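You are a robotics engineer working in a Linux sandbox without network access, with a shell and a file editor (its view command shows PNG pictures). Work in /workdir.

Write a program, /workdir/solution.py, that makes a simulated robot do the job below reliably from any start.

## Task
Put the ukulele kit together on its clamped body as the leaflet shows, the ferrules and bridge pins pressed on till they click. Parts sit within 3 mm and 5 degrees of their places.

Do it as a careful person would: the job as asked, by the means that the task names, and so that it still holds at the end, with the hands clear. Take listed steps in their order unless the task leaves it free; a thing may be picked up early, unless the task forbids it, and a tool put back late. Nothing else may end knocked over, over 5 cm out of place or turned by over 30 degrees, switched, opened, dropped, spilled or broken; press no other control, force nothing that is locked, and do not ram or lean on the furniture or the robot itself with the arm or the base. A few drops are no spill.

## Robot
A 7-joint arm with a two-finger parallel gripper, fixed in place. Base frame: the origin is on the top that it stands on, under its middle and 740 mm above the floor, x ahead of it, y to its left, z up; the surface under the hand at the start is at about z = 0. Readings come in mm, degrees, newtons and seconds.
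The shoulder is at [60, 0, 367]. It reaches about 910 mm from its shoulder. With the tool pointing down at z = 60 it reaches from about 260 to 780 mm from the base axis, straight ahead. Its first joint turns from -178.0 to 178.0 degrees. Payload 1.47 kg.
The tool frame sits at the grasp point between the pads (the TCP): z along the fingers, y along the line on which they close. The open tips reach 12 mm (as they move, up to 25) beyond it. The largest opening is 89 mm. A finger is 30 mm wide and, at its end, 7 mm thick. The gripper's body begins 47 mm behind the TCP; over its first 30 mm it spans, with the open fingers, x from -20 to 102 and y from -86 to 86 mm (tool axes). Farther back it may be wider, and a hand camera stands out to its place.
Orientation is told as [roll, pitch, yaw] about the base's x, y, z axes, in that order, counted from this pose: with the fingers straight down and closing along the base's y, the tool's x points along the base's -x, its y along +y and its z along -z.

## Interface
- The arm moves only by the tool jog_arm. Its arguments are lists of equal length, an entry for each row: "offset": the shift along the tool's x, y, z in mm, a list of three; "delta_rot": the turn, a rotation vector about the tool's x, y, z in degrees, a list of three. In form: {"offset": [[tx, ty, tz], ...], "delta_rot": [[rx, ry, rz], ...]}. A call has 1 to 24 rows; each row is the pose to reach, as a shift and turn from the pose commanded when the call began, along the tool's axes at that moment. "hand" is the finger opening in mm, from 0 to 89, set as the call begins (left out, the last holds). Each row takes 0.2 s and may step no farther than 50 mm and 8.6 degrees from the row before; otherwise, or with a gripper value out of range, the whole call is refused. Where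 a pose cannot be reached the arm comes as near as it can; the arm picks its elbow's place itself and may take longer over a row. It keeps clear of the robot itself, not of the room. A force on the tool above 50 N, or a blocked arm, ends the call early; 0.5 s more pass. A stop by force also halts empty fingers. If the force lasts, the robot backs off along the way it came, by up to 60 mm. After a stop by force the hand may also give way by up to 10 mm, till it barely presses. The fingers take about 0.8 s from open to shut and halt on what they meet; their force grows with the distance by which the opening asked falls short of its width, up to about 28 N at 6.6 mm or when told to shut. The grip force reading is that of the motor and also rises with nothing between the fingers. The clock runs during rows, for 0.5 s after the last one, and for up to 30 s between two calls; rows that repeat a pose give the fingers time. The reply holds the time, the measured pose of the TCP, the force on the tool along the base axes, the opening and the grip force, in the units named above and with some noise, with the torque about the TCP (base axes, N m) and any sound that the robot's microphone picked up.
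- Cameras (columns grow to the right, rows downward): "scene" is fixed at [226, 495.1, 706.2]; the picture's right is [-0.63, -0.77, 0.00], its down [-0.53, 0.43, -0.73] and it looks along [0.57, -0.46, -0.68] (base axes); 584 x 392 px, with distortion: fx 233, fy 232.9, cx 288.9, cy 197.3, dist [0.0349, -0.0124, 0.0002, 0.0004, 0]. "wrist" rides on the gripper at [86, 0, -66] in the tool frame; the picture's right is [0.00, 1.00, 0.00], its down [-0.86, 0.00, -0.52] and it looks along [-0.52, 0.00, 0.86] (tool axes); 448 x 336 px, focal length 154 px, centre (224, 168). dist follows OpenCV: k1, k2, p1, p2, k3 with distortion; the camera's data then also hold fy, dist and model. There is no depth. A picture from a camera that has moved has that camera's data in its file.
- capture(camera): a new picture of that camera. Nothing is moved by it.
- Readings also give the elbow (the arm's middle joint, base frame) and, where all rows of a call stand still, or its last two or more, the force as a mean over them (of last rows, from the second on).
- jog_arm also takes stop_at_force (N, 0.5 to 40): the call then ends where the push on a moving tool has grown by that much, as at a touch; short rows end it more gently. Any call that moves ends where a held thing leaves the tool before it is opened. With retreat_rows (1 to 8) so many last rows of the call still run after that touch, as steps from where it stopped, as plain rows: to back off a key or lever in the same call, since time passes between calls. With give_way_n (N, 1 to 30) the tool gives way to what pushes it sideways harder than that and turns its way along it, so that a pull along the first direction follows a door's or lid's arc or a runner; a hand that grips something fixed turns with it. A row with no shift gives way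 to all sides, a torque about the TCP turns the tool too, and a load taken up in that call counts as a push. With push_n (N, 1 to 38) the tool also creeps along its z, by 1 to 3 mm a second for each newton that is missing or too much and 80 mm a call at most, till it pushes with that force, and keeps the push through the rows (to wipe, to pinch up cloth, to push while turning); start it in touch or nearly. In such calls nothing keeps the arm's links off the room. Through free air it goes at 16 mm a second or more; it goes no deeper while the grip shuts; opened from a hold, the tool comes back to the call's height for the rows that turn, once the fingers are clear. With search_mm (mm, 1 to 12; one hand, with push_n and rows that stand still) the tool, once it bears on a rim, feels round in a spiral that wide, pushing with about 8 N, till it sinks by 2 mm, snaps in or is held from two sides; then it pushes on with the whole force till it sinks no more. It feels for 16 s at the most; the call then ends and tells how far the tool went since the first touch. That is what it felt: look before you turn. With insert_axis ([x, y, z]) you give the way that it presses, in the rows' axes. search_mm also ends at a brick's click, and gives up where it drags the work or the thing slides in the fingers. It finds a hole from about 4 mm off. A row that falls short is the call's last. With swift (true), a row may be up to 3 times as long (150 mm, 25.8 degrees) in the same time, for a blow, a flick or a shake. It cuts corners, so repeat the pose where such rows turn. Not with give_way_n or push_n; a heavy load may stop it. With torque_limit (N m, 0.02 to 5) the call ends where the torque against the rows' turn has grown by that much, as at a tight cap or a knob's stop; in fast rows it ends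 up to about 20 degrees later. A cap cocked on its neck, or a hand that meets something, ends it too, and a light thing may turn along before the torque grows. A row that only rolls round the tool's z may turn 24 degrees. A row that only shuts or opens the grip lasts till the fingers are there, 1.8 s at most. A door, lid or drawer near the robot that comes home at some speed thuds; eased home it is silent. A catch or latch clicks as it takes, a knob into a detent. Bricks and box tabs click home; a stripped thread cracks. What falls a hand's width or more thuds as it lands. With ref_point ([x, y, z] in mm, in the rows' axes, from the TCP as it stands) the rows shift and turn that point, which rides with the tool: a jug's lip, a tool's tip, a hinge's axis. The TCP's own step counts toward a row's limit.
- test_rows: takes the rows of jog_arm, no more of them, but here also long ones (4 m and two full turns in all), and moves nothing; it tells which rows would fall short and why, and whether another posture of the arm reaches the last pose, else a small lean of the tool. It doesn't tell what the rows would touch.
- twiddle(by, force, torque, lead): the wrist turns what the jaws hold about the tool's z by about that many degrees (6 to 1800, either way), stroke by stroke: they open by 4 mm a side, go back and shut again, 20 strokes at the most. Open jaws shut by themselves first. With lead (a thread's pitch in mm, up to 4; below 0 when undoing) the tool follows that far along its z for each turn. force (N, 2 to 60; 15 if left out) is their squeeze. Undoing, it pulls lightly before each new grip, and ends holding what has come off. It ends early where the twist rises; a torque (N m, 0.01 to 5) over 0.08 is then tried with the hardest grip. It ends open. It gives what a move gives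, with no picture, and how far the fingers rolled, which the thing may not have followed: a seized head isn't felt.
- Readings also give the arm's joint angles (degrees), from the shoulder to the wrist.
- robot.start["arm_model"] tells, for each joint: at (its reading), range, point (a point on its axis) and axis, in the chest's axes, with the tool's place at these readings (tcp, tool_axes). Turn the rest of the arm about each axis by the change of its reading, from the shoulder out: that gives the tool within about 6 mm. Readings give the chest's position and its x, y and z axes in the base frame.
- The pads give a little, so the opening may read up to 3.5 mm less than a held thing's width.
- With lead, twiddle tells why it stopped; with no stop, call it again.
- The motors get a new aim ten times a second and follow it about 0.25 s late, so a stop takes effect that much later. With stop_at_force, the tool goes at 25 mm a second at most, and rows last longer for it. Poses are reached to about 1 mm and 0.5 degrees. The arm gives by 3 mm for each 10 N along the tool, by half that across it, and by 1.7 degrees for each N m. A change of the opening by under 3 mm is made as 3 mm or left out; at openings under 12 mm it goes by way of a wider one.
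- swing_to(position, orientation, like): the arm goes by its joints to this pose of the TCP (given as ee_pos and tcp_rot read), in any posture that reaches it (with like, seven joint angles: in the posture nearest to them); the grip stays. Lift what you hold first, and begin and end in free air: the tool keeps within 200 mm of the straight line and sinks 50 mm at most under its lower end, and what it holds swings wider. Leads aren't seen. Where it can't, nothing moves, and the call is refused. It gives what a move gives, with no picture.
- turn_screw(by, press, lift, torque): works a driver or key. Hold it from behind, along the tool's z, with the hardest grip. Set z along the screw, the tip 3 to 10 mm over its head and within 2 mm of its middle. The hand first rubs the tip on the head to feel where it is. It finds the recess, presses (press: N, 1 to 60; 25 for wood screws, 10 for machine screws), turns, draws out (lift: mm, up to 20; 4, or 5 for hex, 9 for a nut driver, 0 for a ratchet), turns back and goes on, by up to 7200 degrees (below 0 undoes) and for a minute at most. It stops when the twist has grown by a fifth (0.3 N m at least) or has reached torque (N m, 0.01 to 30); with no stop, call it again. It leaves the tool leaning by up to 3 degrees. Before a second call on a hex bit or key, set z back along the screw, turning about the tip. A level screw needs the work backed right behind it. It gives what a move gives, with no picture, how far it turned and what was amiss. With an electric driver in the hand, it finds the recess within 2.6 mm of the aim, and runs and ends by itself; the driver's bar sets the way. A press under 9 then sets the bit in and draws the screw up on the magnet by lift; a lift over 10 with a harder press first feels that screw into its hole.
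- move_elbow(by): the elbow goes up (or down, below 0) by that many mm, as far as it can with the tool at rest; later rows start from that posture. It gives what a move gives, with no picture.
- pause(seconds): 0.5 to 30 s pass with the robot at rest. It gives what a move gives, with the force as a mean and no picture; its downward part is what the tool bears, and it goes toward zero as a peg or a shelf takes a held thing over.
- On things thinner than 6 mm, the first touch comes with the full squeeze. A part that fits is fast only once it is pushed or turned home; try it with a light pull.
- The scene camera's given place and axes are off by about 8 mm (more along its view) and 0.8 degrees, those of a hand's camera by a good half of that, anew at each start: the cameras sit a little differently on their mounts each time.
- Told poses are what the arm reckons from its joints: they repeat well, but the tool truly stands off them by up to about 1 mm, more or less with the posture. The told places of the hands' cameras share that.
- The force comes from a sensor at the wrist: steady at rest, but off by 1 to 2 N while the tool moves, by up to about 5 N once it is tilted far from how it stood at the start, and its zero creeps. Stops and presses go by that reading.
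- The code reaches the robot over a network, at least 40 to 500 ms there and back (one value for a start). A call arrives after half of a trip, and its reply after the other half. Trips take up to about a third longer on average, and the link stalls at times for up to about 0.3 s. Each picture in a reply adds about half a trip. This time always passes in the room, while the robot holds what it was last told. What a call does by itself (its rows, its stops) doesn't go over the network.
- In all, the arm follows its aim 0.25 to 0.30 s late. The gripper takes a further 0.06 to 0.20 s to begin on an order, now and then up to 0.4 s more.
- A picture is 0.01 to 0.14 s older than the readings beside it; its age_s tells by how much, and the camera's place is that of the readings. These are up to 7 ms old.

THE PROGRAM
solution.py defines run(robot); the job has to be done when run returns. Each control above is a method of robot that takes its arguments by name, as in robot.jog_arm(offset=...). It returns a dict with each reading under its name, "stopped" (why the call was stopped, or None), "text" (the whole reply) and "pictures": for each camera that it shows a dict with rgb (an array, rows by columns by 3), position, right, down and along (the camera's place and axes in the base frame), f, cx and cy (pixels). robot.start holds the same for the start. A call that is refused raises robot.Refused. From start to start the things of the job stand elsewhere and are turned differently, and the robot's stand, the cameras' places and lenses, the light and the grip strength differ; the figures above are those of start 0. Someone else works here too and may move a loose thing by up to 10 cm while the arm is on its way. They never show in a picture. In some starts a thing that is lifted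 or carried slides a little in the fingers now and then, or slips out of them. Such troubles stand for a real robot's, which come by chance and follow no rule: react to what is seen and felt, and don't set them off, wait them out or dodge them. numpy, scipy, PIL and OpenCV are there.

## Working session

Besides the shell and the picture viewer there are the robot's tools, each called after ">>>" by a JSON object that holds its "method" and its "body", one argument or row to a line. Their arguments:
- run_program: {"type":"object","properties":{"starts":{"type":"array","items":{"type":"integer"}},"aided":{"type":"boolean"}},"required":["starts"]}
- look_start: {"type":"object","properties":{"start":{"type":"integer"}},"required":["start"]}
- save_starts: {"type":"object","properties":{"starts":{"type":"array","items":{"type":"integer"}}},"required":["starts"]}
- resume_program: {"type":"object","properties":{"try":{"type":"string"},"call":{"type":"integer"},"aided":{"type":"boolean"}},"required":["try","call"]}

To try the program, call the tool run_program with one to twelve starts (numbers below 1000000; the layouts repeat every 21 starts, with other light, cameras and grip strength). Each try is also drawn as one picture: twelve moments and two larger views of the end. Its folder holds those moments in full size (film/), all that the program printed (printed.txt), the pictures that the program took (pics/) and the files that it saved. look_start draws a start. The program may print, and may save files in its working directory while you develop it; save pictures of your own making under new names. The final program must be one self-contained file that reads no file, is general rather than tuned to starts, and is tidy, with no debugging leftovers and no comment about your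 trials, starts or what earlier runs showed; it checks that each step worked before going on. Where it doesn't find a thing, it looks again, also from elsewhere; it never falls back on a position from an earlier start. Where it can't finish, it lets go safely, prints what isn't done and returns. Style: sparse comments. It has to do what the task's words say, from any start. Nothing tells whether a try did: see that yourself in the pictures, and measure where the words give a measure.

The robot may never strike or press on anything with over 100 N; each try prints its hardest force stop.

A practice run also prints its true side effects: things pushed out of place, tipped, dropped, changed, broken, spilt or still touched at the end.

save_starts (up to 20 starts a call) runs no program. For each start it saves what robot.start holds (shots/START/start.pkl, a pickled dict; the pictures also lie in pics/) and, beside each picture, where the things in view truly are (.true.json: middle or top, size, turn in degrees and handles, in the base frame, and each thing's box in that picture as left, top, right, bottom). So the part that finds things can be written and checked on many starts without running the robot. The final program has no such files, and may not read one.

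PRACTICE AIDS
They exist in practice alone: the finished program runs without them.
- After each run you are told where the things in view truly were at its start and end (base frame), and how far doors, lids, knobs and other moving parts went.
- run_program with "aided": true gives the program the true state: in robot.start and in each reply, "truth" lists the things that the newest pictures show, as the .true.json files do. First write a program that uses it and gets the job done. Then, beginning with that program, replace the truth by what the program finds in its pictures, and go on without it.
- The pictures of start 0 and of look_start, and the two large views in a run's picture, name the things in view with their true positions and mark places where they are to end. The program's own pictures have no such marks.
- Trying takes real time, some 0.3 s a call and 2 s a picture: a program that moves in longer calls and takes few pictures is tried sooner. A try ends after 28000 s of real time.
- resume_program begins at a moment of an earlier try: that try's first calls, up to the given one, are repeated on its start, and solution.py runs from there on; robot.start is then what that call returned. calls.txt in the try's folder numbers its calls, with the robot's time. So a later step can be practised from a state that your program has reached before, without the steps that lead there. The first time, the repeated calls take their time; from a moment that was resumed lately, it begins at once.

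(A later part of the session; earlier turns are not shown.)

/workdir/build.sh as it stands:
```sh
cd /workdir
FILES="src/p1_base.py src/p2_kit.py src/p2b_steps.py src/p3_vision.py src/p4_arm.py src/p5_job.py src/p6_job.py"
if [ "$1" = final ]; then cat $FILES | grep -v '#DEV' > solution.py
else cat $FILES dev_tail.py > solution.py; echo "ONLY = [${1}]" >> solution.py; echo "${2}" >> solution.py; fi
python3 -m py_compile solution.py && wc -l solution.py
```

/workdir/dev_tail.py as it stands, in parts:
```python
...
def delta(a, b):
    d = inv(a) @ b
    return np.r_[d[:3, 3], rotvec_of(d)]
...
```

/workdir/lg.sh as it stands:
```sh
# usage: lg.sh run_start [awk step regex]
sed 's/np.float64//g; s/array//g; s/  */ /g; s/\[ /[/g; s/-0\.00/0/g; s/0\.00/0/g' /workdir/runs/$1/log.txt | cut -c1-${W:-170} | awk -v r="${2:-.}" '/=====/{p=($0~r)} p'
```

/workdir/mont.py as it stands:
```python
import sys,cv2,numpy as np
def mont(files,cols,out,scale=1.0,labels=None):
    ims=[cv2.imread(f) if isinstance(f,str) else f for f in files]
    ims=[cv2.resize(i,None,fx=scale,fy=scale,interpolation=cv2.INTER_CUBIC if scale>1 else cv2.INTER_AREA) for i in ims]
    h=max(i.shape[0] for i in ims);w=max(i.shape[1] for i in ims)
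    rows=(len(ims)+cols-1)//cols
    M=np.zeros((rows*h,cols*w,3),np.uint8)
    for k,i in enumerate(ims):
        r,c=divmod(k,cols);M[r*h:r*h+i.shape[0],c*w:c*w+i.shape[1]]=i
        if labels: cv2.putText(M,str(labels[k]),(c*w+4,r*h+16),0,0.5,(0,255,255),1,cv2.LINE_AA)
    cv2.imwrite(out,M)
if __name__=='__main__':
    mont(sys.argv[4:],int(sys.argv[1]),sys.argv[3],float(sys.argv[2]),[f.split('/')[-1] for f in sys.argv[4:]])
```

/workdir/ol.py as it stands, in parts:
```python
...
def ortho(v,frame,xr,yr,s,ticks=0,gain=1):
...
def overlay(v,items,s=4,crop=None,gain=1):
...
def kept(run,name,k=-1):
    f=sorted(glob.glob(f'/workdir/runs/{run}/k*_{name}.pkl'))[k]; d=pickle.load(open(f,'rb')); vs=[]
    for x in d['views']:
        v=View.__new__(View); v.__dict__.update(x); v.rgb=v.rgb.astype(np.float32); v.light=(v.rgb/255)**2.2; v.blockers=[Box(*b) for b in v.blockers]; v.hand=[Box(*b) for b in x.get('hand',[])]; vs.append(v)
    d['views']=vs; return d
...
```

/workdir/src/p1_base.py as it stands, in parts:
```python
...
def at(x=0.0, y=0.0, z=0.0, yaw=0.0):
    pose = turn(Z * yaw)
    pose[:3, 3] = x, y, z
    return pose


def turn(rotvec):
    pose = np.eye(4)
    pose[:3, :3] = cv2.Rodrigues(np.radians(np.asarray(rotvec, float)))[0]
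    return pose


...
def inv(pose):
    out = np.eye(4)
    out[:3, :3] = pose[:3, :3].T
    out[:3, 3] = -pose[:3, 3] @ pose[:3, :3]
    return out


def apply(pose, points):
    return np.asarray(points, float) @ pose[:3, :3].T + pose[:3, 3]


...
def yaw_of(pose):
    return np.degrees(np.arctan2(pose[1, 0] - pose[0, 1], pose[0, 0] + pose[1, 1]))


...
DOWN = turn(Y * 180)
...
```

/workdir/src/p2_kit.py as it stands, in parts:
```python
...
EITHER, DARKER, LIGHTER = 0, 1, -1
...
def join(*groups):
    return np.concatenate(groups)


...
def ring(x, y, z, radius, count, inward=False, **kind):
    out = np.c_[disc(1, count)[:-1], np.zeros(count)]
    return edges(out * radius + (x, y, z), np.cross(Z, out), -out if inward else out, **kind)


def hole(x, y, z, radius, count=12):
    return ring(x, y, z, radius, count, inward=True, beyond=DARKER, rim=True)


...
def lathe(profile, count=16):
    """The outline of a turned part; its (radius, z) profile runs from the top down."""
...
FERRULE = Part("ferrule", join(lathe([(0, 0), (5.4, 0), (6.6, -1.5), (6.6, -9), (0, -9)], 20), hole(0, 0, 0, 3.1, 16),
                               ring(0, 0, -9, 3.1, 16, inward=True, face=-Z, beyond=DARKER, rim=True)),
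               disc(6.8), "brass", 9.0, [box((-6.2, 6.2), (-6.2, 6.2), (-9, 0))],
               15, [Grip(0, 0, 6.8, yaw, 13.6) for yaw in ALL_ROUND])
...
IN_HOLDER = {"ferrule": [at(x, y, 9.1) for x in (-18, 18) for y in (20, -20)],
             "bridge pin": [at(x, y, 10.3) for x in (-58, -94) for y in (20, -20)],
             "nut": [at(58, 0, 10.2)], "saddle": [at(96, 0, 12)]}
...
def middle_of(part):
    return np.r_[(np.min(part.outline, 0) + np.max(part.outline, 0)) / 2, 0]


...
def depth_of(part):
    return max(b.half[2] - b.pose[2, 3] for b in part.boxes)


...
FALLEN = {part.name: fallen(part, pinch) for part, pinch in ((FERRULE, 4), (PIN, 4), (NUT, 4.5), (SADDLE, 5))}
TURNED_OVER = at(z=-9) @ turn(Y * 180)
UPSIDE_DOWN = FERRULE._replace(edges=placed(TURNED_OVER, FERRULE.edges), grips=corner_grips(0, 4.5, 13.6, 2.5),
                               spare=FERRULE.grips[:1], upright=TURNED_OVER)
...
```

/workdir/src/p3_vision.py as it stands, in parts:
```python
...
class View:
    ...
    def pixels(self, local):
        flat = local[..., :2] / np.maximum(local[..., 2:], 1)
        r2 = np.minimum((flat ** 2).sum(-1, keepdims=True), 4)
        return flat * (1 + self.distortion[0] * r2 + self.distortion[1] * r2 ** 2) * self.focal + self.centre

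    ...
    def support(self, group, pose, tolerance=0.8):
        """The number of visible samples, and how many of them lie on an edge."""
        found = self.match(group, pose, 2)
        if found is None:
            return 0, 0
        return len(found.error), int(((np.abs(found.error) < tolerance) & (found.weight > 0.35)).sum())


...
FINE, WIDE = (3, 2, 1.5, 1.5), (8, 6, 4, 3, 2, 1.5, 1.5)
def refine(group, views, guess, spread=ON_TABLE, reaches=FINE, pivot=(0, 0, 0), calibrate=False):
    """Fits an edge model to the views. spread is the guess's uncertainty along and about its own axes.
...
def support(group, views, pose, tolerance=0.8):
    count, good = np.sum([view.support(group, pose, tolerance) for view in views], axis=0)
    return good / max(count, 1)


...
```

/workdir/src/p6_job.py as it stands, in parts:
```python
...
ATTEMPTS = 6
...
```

View /workdir/v/a.png

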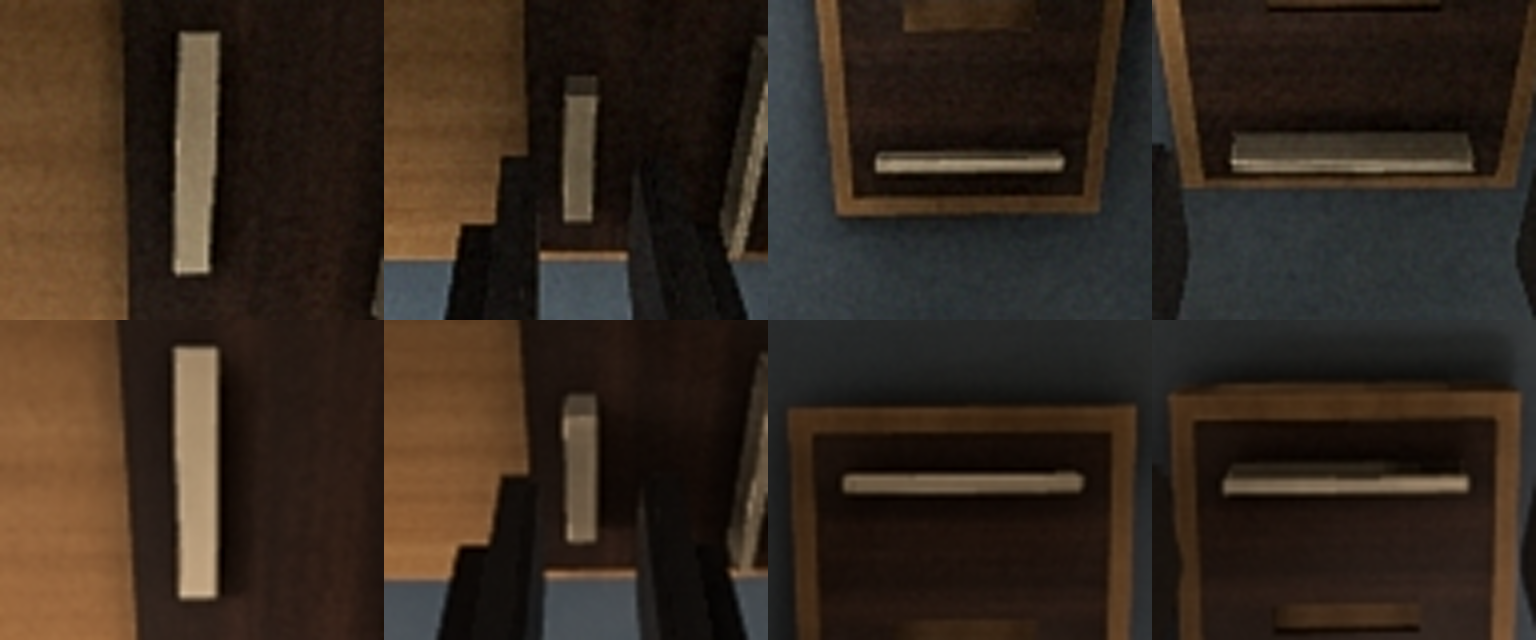

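```bash
cd /workdir; W=170 sh lg.sh 019_start3 'saddle' | grep -v "straighten\|push" | head -14; W=170 sh lg.sh 019_start8 'pin 2' | grep -v "straighten\|push\|short\|^ " | head -30; cat > t3.py <<'E'
from ol import *
ims=[]
d=kept('019_start3','smallsaddle',0); print(d['place'])
for v in d['views']:
    uv=v.pixels(apply(inv(v.pose),np.array([186,-342,2.]))); x,y=int(uv[0])-48,int(uv[1])-40
    x=np.clip(x,0,448-96); y=np.clip(y,0,336-80)
    ims.append(cv2.resize(v.rgb[y:y+80,x:x+96,::-1].astype(np.uint8),None,fx=5,fy=5,interpolation=cv2.INTER_CUBIC))
cv2.imwrite('v/a.png',np.hstack(ims))
E
python3 t3.py
```

```text
===== saddle 3905.1
choose 1.56 (0, 0, 5.3, 0, 53.8, -7, 0) 0 [-36.00 480 47.00 191.00 0 8.00] [-11.00 225.00 103.00 100 0 8.00]
source 1.0 462 [-0.23 -0.02 0.02 0 0 -0.07] [372.20 -243.76 13.27]
item 0.94 102 0.88 [0.18 0.01 -0.02 -0.01 0 -0.04]
at [0.73 -0.46 0.05 0.13 0.10 -0.25] [0.40 -0.60 0.50]
closed 53.8 28.1 [0.20 -0.50 0.60]
DEV drop tumble [130.20 -342.00 93.10]
TROUBLE it slipped out of the fingers
sightings [146.63 -341.78 0] [[185.0, -366.0, 4.0], [189.0, -320.0, 4.0], [113.0, -340.0, 4.0], [125.0, -498.0, 4.0]]
make out [182.63 -365.78 4.00] 0.62 None
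make out [188.63 -319.78 4.00] 0.62 None
make out [114.63 -339.78 4.00] 0.62 None
sightings [146.63 -341.78 0] [[117.0, -342.0, 4.0], [183.0, -366.0, 4.0], [183.0, -318.0, 4.0], [191.0, -498.0, 4.0]]
sightings [160.45 -371.73 0.61] [[118.0, -342.0, 4.0], [182.0, -366.0, 4.0], [182.0, -318.0, 4.0], [184.0, -498.0, 4.0]]
===== bridge pin 2 2091.2
choose 0.17 (0, 0, 7, 90, 8.3, -8, 0) 240 [-23.00 294.00 45.00 169.00 0 0] [9.00 221.00 105.00 171.00 0 0]
source 1.0 182 [-0.16 -0.01 -0.17 0 0 0] [395.72 -104.48 12.94]
item 0.88 56 0.74 [-0.14 0.02 -0.01 0 0 0]
at [0.34 0.14 0.34 -0.10 -0.10 0.01] [-1.10 -1.10 -1.00]
closed 8.3 28.3 [-1.00 -1.10 -0.90]
DEV drop tumble [129.90 538.80 95.60]
TROUBLE it slipped out of the fingers
sightings [144.89 544.26 0] [[165.0, 562.0, 4.0], [239.0, 662.0, 4.0], [225.0, 654.0, 17.0], [93.0, 400.0, 4.0]]
make out [166.89 564.26 4.00] 0.75 (False, False, ([173.01, 567.18, 8.92]), -143)
choose 1.42 ((7.5), 0, (7.15), 180, (8.3), -13.0, 0) 0 [80 566.00 32.00 137.00 0 -8.00] [9.00 212.00 107.00 171.00 0 -8.00]
source 0.79 76 [-0.13 0.30 -0.23 0 0 0.57] [173.30 567.02 8.70]
at [-0.20 -0.32 0.33 0.11 0 0.04] [-0.90 -0.80 -1.10]
closed 8.0 27.1 [-1.00 -0.90 -1.10]
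fold [53.00 239.00 101.00 117.00 0 -8.00] [-5.50 0 -4.00]
folded ([('bridge pin', ([10.53, 0.08, 21.49]), 89, [93.0, 103.0])], ([11.79, -0.01, 14.86]))
in hand 0.54 24 [0.62 -0.11 0 0.02 -0.05 -0.02]
in hand 0.79 24 [-1.82 -0.07 0 -0.01 -0.24 0.01]
socket 0.73 289 [0.06 0.19 0.25] [0.07 1.21 0.51 0.03 0 0.11]
settled (0, 0) [-0.34 -0.29 0.20 -0.13 0.11 0.06]
down [-0.54 0.21 6.29 -0.13 0.11 0.06] [-0.10 0 0.50]
press 30 0.0 -2.82
press 38 0.0 -3.24
TROUBLE the bridge pin 2 did not click
in place bridge pin 2 0.49 53 [-0.16 2.19 -0.16 0 0 0] 0
sightings [287.35 34.29 0] [[219.0, 176.0, 70.0], [219.0, 154.0, 70.0], [225.0, 108.0, 70.0], [201.0, -18.0, 13.0]]
sightings [287.35 34.29 0] [[279.0, -132.0, 17.0], [277.0, -136.0, 4.0], [289.0, -146.0, 4.0], [315.0, -138.0, 17.0]]
make out [279.35 -129.71 17.00] 0.62 None
make out [281.35 -129.71 17.00] 0.62 None
sightings [319.35 -121.48 0.53] [[207.0, 79.0, 70.0], [217.0, 95.0, 70.0], [277.0, -131.0, 4.0], [339.0, 101.0, 70.0]]
[ 182.63 -365.78    4.  ]
```

View /workdir/v/a.png

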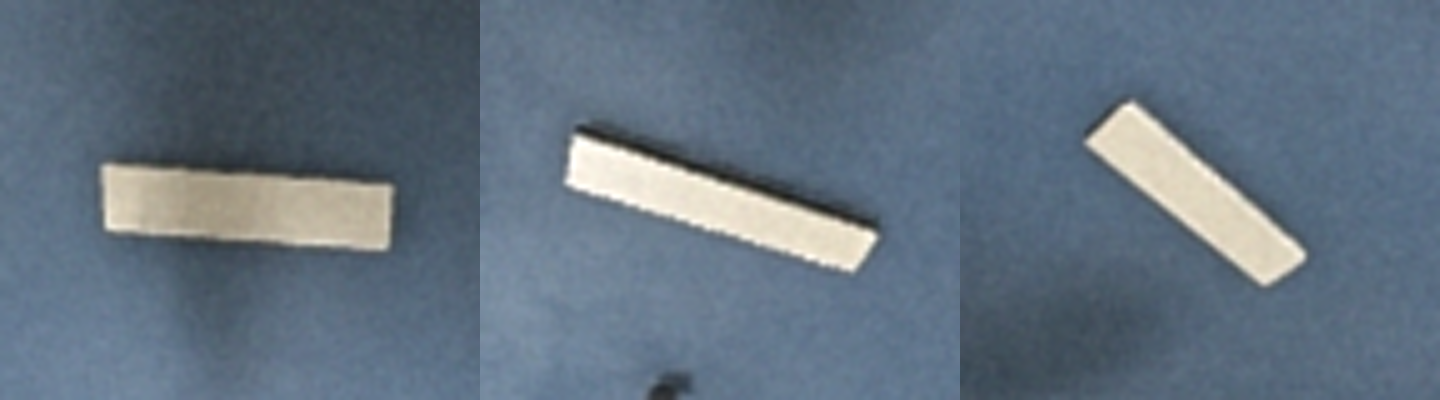

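```bash
cd /workdir; cat > t3.py <<'E'
from ol import *
rows=[]
for run,n,pose in (('019_start3','smallbridgepin1',at(120.41,-343.55,9.02,4)),('019_start8','smallbridgepin2',at(173.01,567.18,8.92,-143))):
    d=kept(run,n,0); ims=[]; ims2=[]
    L=FALLEN['bridge pin']; f=refine(L.edges,d['views'],pose,(3,3,2,.1,.1,10)); print(f.share,f.pose[:3,3])
    for v in d['views']:
        ims.append(overlay(v,[(L.edges,f.pose)],12,(36,30)))
    rows.append(np.hstack(ims))
    rows.append(np.hstack([cv2.resize(ortho(v,f.pose@at(z=-4.1),(-6,26),(-7,7),14,0),(432,189)) for v in d['views']]))
cv2.imwrite('v/a.png',np.vstack(rows))
E
python3 t3.py
```

```text
0.7916666666666666 [ 120.56 -343.73    8.8 ]
0.839622641509434 [173.   567.2    8.91]
```

View /workdir/v/a.png

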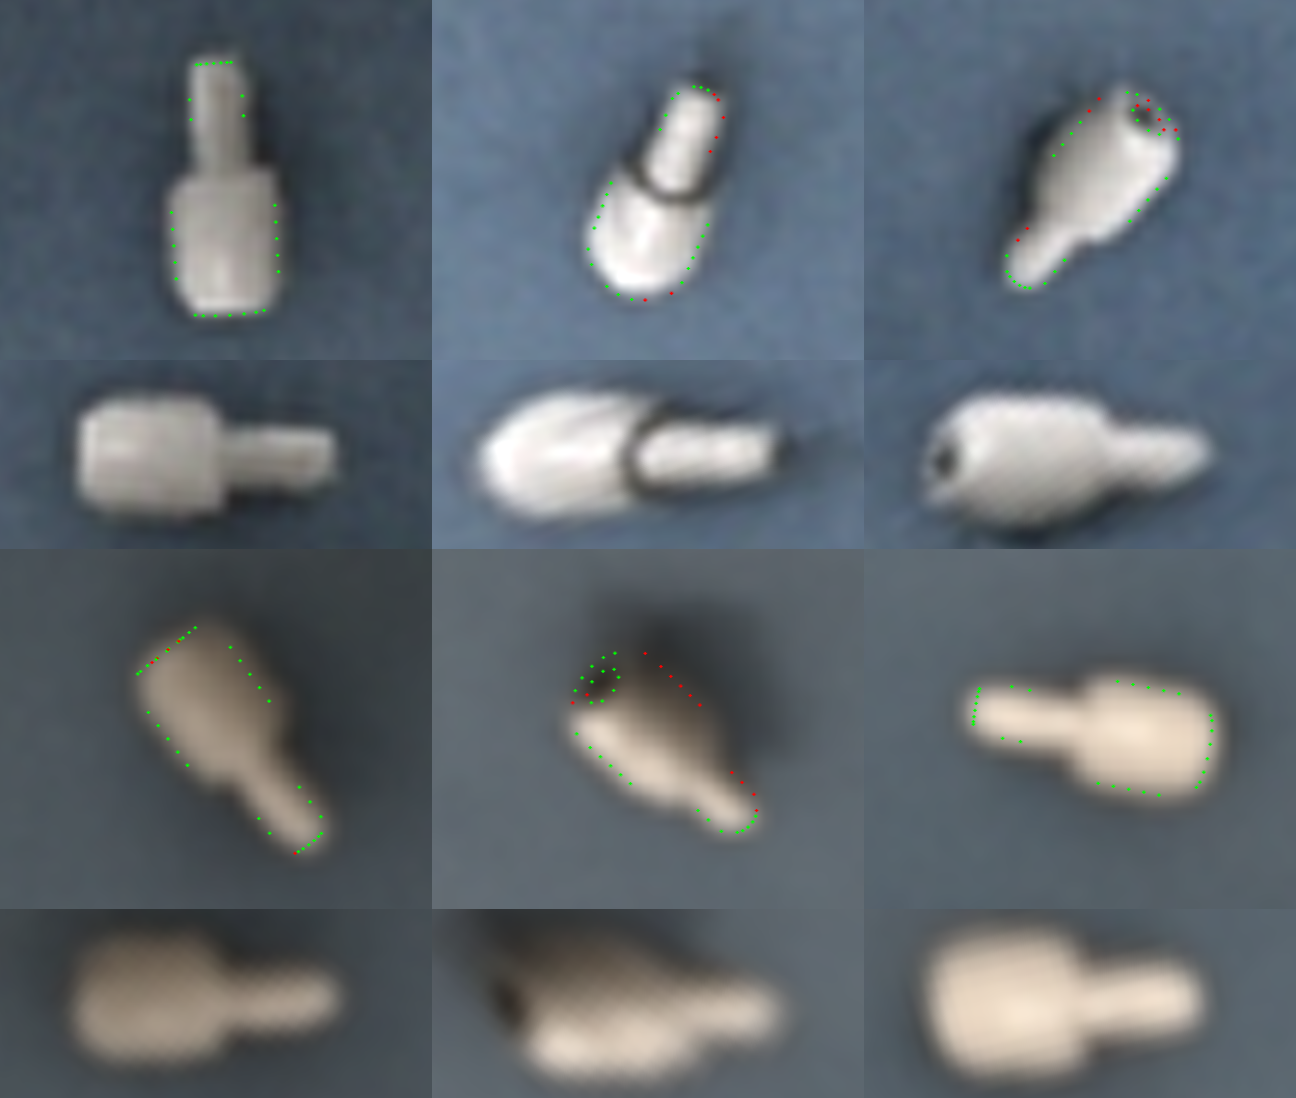

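```bash
cd /workdir
grep -h "^truth" runs/016_start3/log.txt runs/016_start8/log.txt | cut -c1-150; cat > t3.py <<'E'
from ol import *
ims=[]
for run in ('016_start3','016_start8'):
  for k in (1,2,3,4):
    try: d=kept(run,f'lieferrule{k}')
    except IndexError: continue
    t=d['truth'] if 'truth' in d else None
    print(run,k,{a:b for a,b in d.items() if a!='views'},len(d['views']))
E
python3 t3.py | cut -c1-260
```

```text
truth {'name': 'brass ferrule', 'centre': [50.0, -370.0, 5.0], 'size': [14.0, 14.0, 9.0], 'yaw': 179.0, 'tilt': 0, 'foot_top_z': [0.0, 9.0]} [  50.09 
truth {'name': 'brass ferrule', 'centre': [165.0, -370.0, 6.0], 'size': [14.0, 14.0, 9.0], 'yaw': -114.0, 'tilt': 90, 'foot_top_z': [-3.0, 15.0]} [ 18
truth {'name': 'brass ferrule', 'centre': [324.0, -412.0, 6.0], 'size': [14.0, 14.0, 9.0], 'yaw': -112.0, 'tilt': 90, 'foot_top_z': [-3.0, 15.0]} [ 28
truth {'name': 'brass ferrule', 'centre': [265.0, 679.0, 5.0], 'size': [14.0, 14.0, 9.0], 'yaw': -134.0, 'tilt': 180, 'foot_top_z': [0.0, 9.0]} [210.3
truth {'name': 'bridge pin', 'centre': [100.0, 546.0, 4.0], 'size': [8.0, 8.0, 19.0], 'yaw': -42.0, 'tilt': 90, 'foot_top_z': [-1.0, 10.0]} [120.33 56
truth {'name': 'bridge pin', 'centre': [113.0, -330.0, 4.0], 'size': [8.0, 8.0, 19.0], 'yaw': -100.0, 'tilt': 90, 'foot_top_z': [-2.0, 10.0]} [ 110.10
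truth {'name': 'bone nut', 'centre': [237.0, -324.0, 3.0], 'size': [6.0, 35.0, 10.0], 'yaw': -146.0, 'tilt': 90, 'foot_top_z': [0.0, 6.0]} [ 230.10 -3
truth {'name': 'bone saddle', 'centre': [359.0, -378.0, 6.0], 'size': [3.0, 54.0, 12.0], 'yaw': -39.0, 'tilt': 0, 'foot_top_z': [0.0, 12.0]} [ 350.09 
truth {'name': 'brass ferrule', 'centre': [241.0, -260.0, 5.0], 'size': [14.0, 14.0, 9.0], 'yaw': -145.0, 'tilt': 0, 'foot_top_z': [0.0, 9.0]} [ 239.1
truth {'name': 'brass ferrule', 'centre': [366.0, -304.0, 6.0], 'size': [14.0, 14.0, 9.0], 'yaw': -124.0, 'tilt': 90, 'foot_top_z': [-3.0, 15.0]} [ 34
truth {'name': 'brass ferrule', 'centre': [366.0, -304.0, 6.0], 'size': [14.0, 14.0, 9.0], 'yaw': -124.0, 'tilt': 90, 'foot_top_z': [-3.0, 15.0]} [ 44
truth {'name': 'brass ferrule', 'centre': [241.0, -260.0, 5.0], 'size': [14.0, 14.0, 9.0], 'yaw': -145.0, 'tilt': 0, 'foot_top_z': [0.0, 9.0]} [ 299.2
truth {'name': 'bridge pin', 'centre': [392.0, -222.0, 4.0], 'size': [8.0, 8.0, 19.0], 'yaw': -152.0, 'tilt': 90, 'foot_top_z': [-2.0, 10.0]} [ 389.22
truth {'name': 'bridge pin', 'centre': [101.0, 525.0, 4.0], 'size': [8.0, 8.0, 19.0], 'yaw': 36.0, 'tilt': 90, 'foot_top_z': [-1.0, 10.0]} [ 49.96 578
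016_start3 1 {'truth': {'name': 'brass ferrule', 'centre': [50.0, -370.0, 5.0], 'size': [14.0, 14.0, 9.0], 'yaw': 179.0, 'tilt': 0, 'foot_top_z': [0.0, 9.0]}, 'body': array([[ -0.  ,   1.  ,   0.  , 280.19],
       [ -1.  ,  -0.  ,   0.  ,  48.42],
       [  0.  ,   0.  ,   1.  ,  65.44],
       [  0.  ,   0.  ,   0.  ,   1.  ]])} 6
016_start3 2 {'truth': {'name': 'brass ferrule', 'centre': [165.0, -370.0, 6.0], 'size': [14.0, 14.0, 9.0], 'yaw': -114.0, 'tilt': 90, 'foot_top_z': [-3.0, 15.0]}, 'body': array([[ -0.  ,   1.  ,   0.  , 280.19],
       [ -1.  ,  -0.  ,   0.  ,  48.42],
       [  0.  ,   0.  ,   1.  ,  65.44],
       [  0.  ,   0.  ,   0.  ,   1.  ]])} 6
016_start3 3 {'truth': {'name': 'brass ferrule', 'centre': [324.0, -412.0, 6.0], 'size': [14.0, 14.0, 9.0], 'yaw': -112.0, 'tilt': 90, 'foot_top_z': [-3.0, 15.0]}, 'body': array([[ -0.  ,   1.  ,   0.  , 280.19],
       [ -1.  ,  -0.  ,   0.  ,  48.42],
       [  0.  ,   0.  ,   1.  ,  65.44],
       [  0.  ,   0.  ,   0.  ,   1.  ]])} 6
016_start3 4 {'truth': {'name': 'brass ferrule', 'centre': [265.0, 679.0, 5.0], 'size': [14.0, 14.0, 9.0], 'yaw': -134.0, 'tilt': 180, 'foot_top_z': [0.0, 9.0]}, 'body': array([[ -0.  ,   1.  ,   0.  , 280.19],
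       [ -1.  ,  -0.  ,   0.  ,  48.42],
       [  0.  ,   0.  ,   1.  ,  65.44],
       [  0.  ,   0.  ,   0.  ,   1.  ]])} 2
016_start8 1 {'truth': {'name': 'brass ferrule', 'centre': [241.0, -260.0, 5.0], 'size': [14.0, 14.0, 9.0], 'yaw': -145.0, 'tilt': 0, 'foot_top_z': [0.0, 9.0]}, 'body': array([[ -0.  ,   1.  ,   0.  , 279.56],
       [ -1.  ,  -0.  ,   0.  , 148.61],
       [  0.  ,   0.  ,   1.  ,  65.61],
       [  0.  ,   0.  ,   0.  ,   1.  ]])} 6
016_start8 2 {'truth': {'name': 'brass ferrule', 'centre': [366.0, -304.0, 6.0], 'size': [14.0, 14.0, 9.0], 'yaw': -124.0, 'tilt': 90, 'foot_top_z': [-3.0, 15.0]}, 'body': array([[ -0.  ,   1.  ,   0.  , 279.56],
       [ -1.  ,  -0.  ,   0.  , 148.61],
       [  0.  ,   0.  ,   1.  ,  65.61],
       [  0.  ,   0.  ,   0.  ,   1.  ]])} 6
016_start8 3 {'truth': {'name': 'brass ferrule', 'centre': [366.0, -304.0, 6.0], 'size': [14.0, 14.0, 9.0], 'yaw': -124.0, 'tilt': 90, 'foot_top_z': [-3.0, 15.0]}, 'body': array([[ -0.  ,   1.  ,   0.  , 279.56],
       [ -1.  ,  -0.  ,   0.  , 148.61],
       [  0.  ,   0.  ,   1.  ,  65.61],
       [  0.  ,   0.  ,   0.  ,   1.  ]])} 6
016_start8 4 {'truth': {'name': 'brass ferrule', 'centre': [241.0, -260.0, 5.0], 'size': [14.0, 14.0, 9.0], 'yaw': -145.0, 'tilt': 0, 'foot_top_z': [0.0, 9.0]}, 'body': array([[ -0.  ,   1.  ,   0.  , 279.56],
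       [ -1.  ,  -0.  ,   0.  , 148.61],
       [  0.  ,   0.  ,   1.  ,  65.61],
       [  0.  ,   0.  ,   0.  ,   1.  ]])} 6
```

```bash
cd /workdir; cat > t3.py <<'E'
from ol import *
rows=[]
for run,k in (('016_start3',1),('016_start8',1),('016_start3',4),('016_start3',2),('016_start3',3),('016_start8',2)):
    d=kept(run,f'lieferrule{k}'); t=d['truth']; c=np.array(t['centre']); vs=d['views']
    print(run,k,t['tilt'],[round(np.linalg.norm(v.pose[:3,3]-c)) for v in vs])
    res=[]
    for nm,lie in (('up',FERRULE),('inv',UPSIDE_DOWN),('side',FALLEN['ferrule'])):
        m=middle_of(lie)
        for yaw in range(0,lie.symmetry,20):
            f=refine(lie.edges,vs,at(*c[:2],depth_of(lie),yaw)@at(*-m),(3,3,.7,.1,.1,10),(4,)+FINE,m)
            res.append((round(support(lie.edges,vs,f.pose,.5)/2+f.share/2,2),round(support(lie.edges,vs,f.pose,.3),2),nm,round(yaw_of(f.pose)),round(f.pose[2,3],1)))
    res.sort(reverse=True); seen=set(); out=[]
    for r in res:
        key=(r[2],round(r[3]/40)); 
        if key not in seen: seen.add(key); out.append(r)
    print('   ',[tuple(map(lambda x: x if isinstance(x,str) else float(x),o)) for o in out[:4]])
    ims=[]
    for v in vs:
        uv=v.pixels(apply(inv(v.pose),c)); x,y=int(uv[0])-16,int(uv[1])-14
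        x=np.clip(x,0,448-32); y=np.clip(y,0,336-28)
        ims.append(cv2.resize(v.rgb[y:y+28,x:x+32,::-1].astype(np.uint8),None,fx=7,fy=7,interpolation=cv2.INTER_CUBIC))
    ims+= [ims[0]*0]*(6-len(ims)); rows.append(np.hstack(ims))
cv2.imwrite('v/a.png',np.vstack(rows))
E
python3 t3.py
```

```text
016_start3 1 0 [276, 140, 139, 130, 139, 149]
    [(0.7, 0.4, 'up', -32.0, 8.2), (0.64, 0.29, 'inv', 2.0, 7.6), (0.52, 0.22, 'side', -40.0, 9.7), (0.5, 0.27, 'side', 22.0, 8.8)]
016_start8 1 0 [277, 140, 140, 130, 140, 150]
    [(0.69, 0.41, 'up', 15.0, 8.0), (0.62, 0.34, 'inv', 16.0, 7.6), (0.49, 0.22, 'side', 13.0, 10.1), (0.47, 0.25, 'side', 164.0, 9.0)]
016_start3 4 180 [297, 132]
    [(0.85, 0.71, 'inv', -5.0, 9.4), (0.84, 0.6, 'up', -4.0, 9.5), (0.67, 0.38, 'side', 62.0, 11.5), (0.67, 0.32, 'side', 45.0, 11.5)]
016_start3 2 90 [274, 139, 140, 131, 140, 149]
    [(0.65, 0.41, 'side', 155.0, 11.6), (0.64, 0.38, 'side', -25.0, 12.1), (0.45, 0.25, 'up', 4.0, 9.6), (0.44, 0.27, 'inv', 10.0, 9.0)]
016_start3 3 90 [276, 140, 140, 129, 140, 150]
    [(0.51, 0.31, 'side', 161.0, 11.2), (0.51, 0.25, 'side', -22.0, 11.5), (0.49, 0.29, 'side', -19.0, 11.4), (0.39, 0.16, 'side', 82.0, 11.9)]
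016_start8 2 90 [273, 139, 140, 130, 140, 150]
    [(0.53, 0.33, 'side', 146.0, 11.7), (0.51, 0.27, 'side', -34.0, 11.5), (0.45, 0.22, 'side', -126.0, 11.1), (0.44, 0.18, 'side', 56.0, 10.9)]
```

View /workdir/v/a.png

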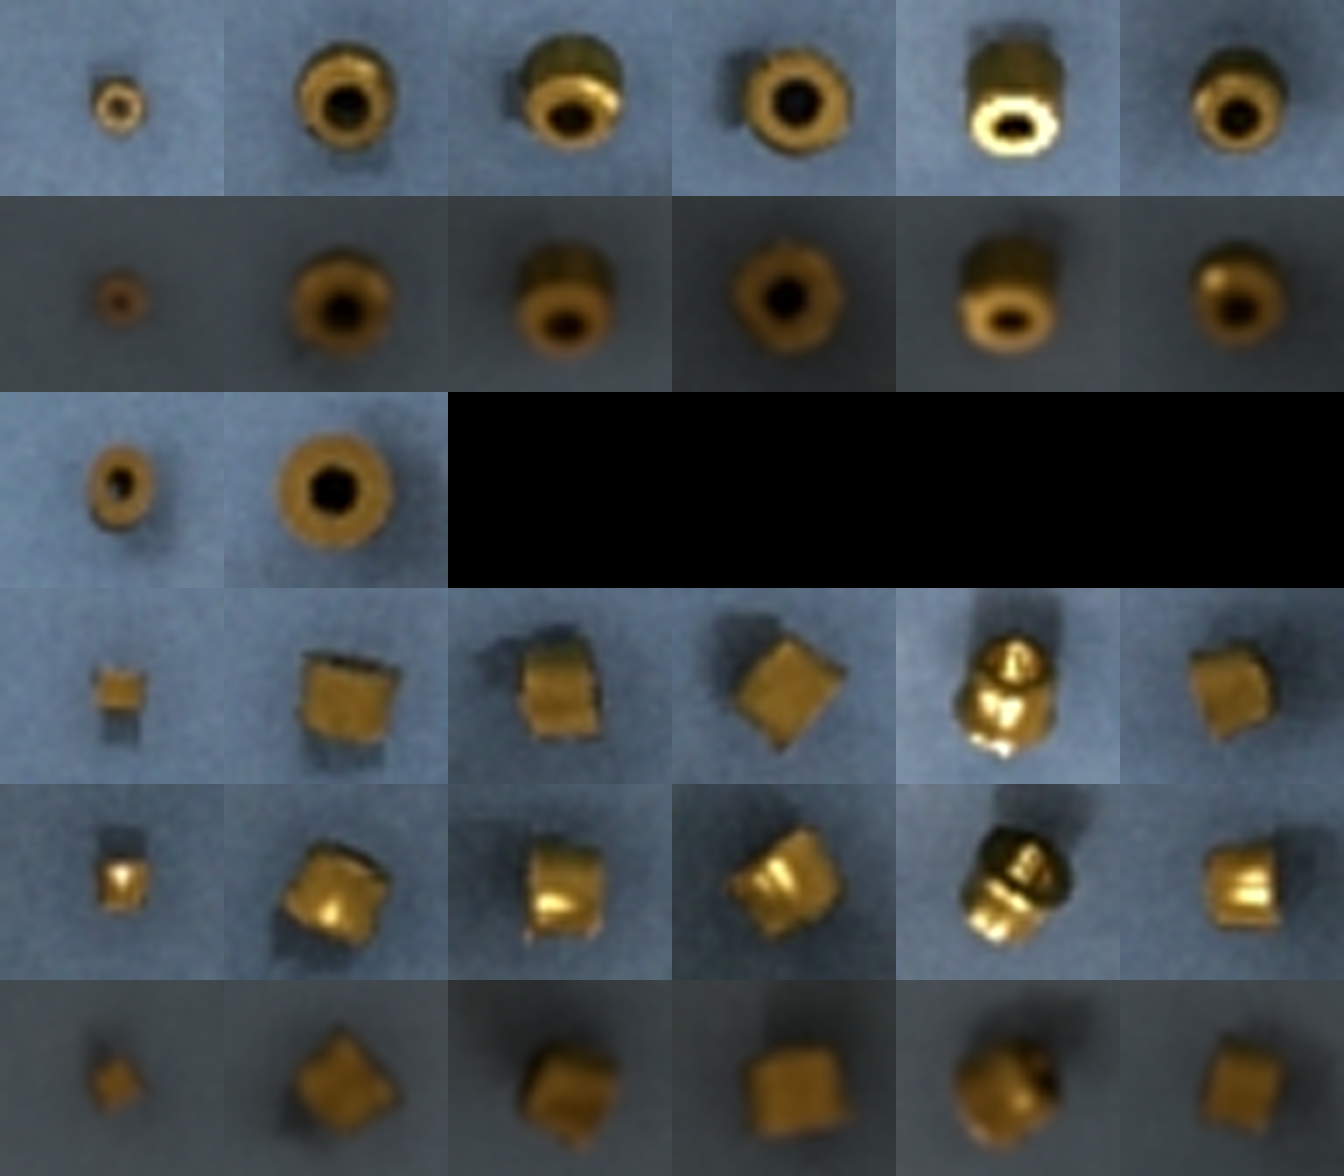

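```bash
cd /workdir; cat > t3.py <<'E'
from ol import *
rows=[]
for run,k,yaw in (('016_start3',2,155),('016_start3',3,161),('016_start8',2,146)):
    d=kept(run,f'lieferrule{k}'); t=d['truth']; c=np.array(t['centre']); vs=d['views'][1:]
    lie=FALLEN['ferrule']; m=middle_of(lie)
    f=refine(lie.edges,vs,at(*c[:2],12.4,yaw)@at(*-m),(3,3,.7,.1,.1,10),(4,)+FINE,m)
    fr=f.pose@at(z=6-f.pose[2,3])
    rows.append(np.hstack([ortho(v,fr,(-4,13),(-10,10),16,2,1.3) for v in vs]))
cv2.imwrite('v/a.png',np.vstack(rows))
E
python3 t3.py
```

```text
(no output)
```

View /workdir/v/a.png

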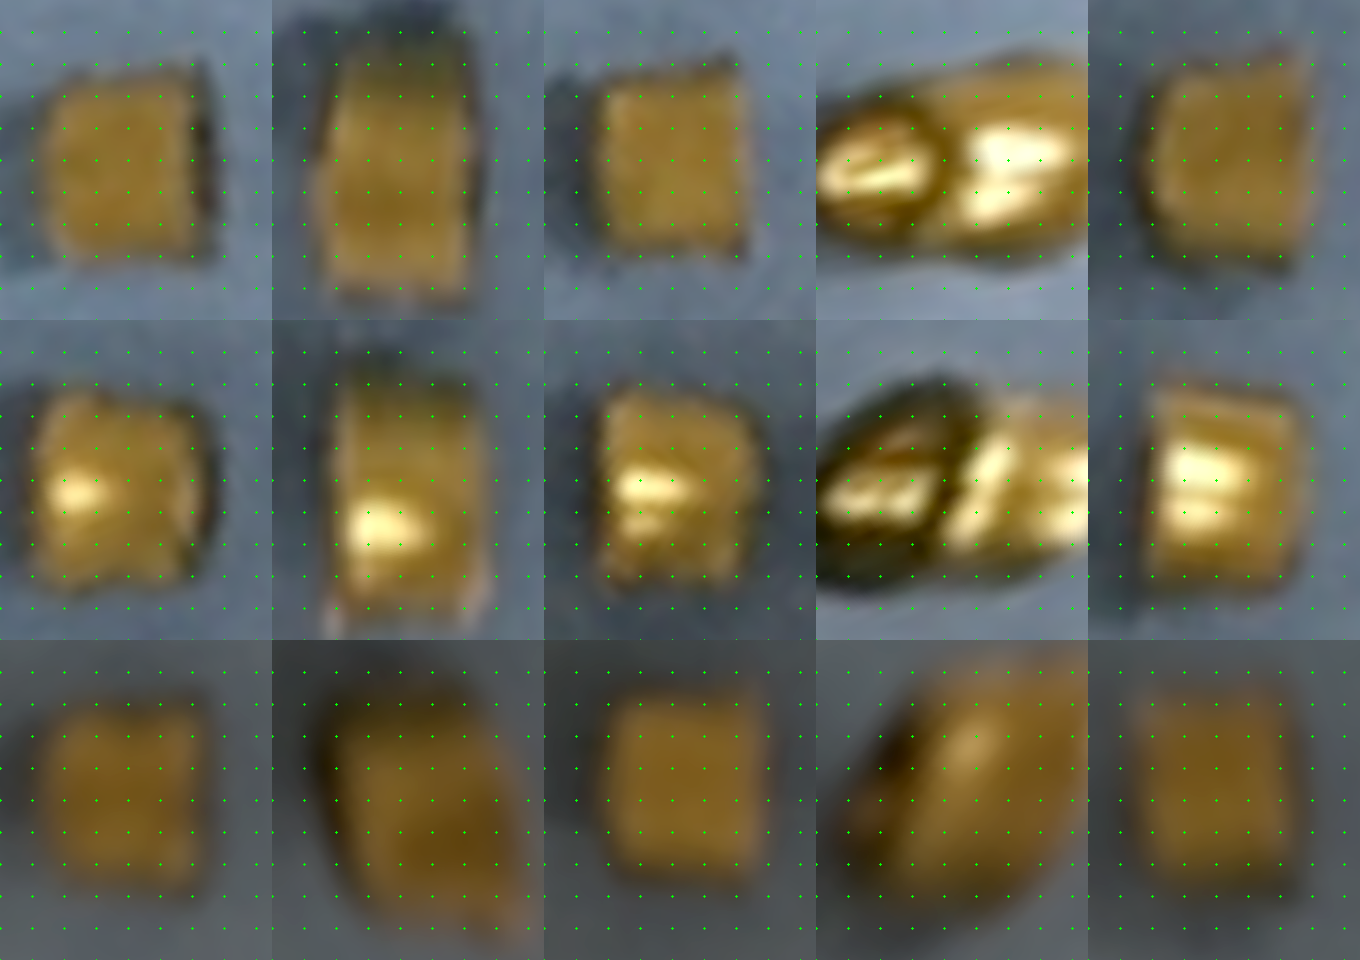

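```bash
cd /workdir; cat > t3.py <<'E'
from ol import *
def model(a,c,b,e,h):
    return join(lathe([(0,0),(a,0),(b,-c),(b,-7.5)],20), lathe([(e,-8),(e,-9),(0,-9)],20), hole(0,0,0,h,16), ring(0,0,-9,h,16,inward=True,face=-Z,beyond=DARKER,rim=True))
UP=lambda r: at(z=-r)@turn(Y*-90)
sets=[]
for run,k,kind,yaw in (('016_start3',1,'up',0),('016_start8',1,'up',0),('016_start3',4,'inv',0),('016_start3',2,'side',155),('016_start3',3,'side',-19),('016_start8',2,'side',146)):
    d=kept(run,f'lieferrule{k}'); c=np.array(d['truth']['centre']); vs=d['views'][1:]
    fr={'up':at(*c[:2],9),'inv':at(*c[:2],9)@TURNED_OVER,'side':at(*c[:2],6,yaw)@at(-4.5)@turn(Y*-90)}[kind]
    sets.append((kind,vs,fr))
for run in ('018_start2','018_start6','018_start13','018_start4'):
    d=kept(run,'ferrule4_src',0); sets.append(('holder',d['views'],d['source']@IN_HOLDER['ferrule'][3]))
def score(g,flip=False):
    out=[]
    for kind,vs,fr in sets:
        if flip: fr=fr@TURNED_OVER
        sp=(2,2,.3,.1,.1,.1) if kind!='side' else (.3,2,2,8,.1,.1)
        f=refine(g,vs,fr,sp,(3,2,1.5,1.5),(0,0,-4.5)); out.append((support(g,vs,f.pose,.3)+support(g,vs,f.pose,.6))/2)
    return np.array(out)
print(score(FERRULE.edges))
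p=np.array([4.8,1.2,5.8,6.7,3.1]); best=score(model(*p)).mean()
for step in (.3,.15):
  for it in range(2):
    for i in range(5):
        for s in (step,-step):
            q=p.copy(); q[i]+=s; v=score(model(*q)).mean()
            if v>best: best,p=v,q; break
  print(p,best)
print(score(model(*p))); print(score(model(*p),True))
E
time python3 t3.py
```

```text
[0.6  0.54 0.71 0.48 0.36 0.43 0.92 0.96 0.88 0.67]
[5.4 1.2 5.8 6.7 3.1] 0.6862746130007884
[5.4  1.2  5.95 6.85 2.95] 0.7039408714655077
[0.61 0.66 0.8  0.45 0.42 0.41 0.93 1.   0.95 0.81]
[0.36 0.31 0.36 0.38 0.32 0.32 0.31 0.28 0.4  0.42]
real	0m12.740s
user	0m12.810s
sys	0m0.088s
```

```bash
cd /workdir; python3 - <<'E'
s=open('t3.py').read(); s=s[:s.index('print(score(FERRULE')]+'''
g=model(5.3,1.2,5.95,6.85,3.0); rows=[]
for kind,vs,fr in [sets[0]]+sets[3:6]:
    sp=(2,2,.3,.1,.1,.1) if kind!='side' else (.3,2,2,8,.1,.1)
    f=refine(g,vs,fr,sp,(3,2,1.5,1.5),(0,0,-4.5)); print(f.share,delta(fr,f.pose))
    rows.append(np.hstack([overlay(v,[(g,f.pose)],9,(30,28),1.3) for v in vs]))
cv2.imwrite('v/a.png',np.vstack(rows))
'''
open('t4.py','w').write(s)
E
python3 t4.py
```

```text
0.8272727272727273 [-0.31  0.08 -0.22 -0.   -0.    0.  ]
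0.6945812807881774 [-0.2  -0.2   0.12 -1.01 -0.01 -0.  ]
0.6505376344086021 [-0.15  0.14 -0.1  -0.62 -0.01  0.  ]
0.6633663366336634 [-0.03 -0.75 -0.23  0.87  0.    0.  ]
```

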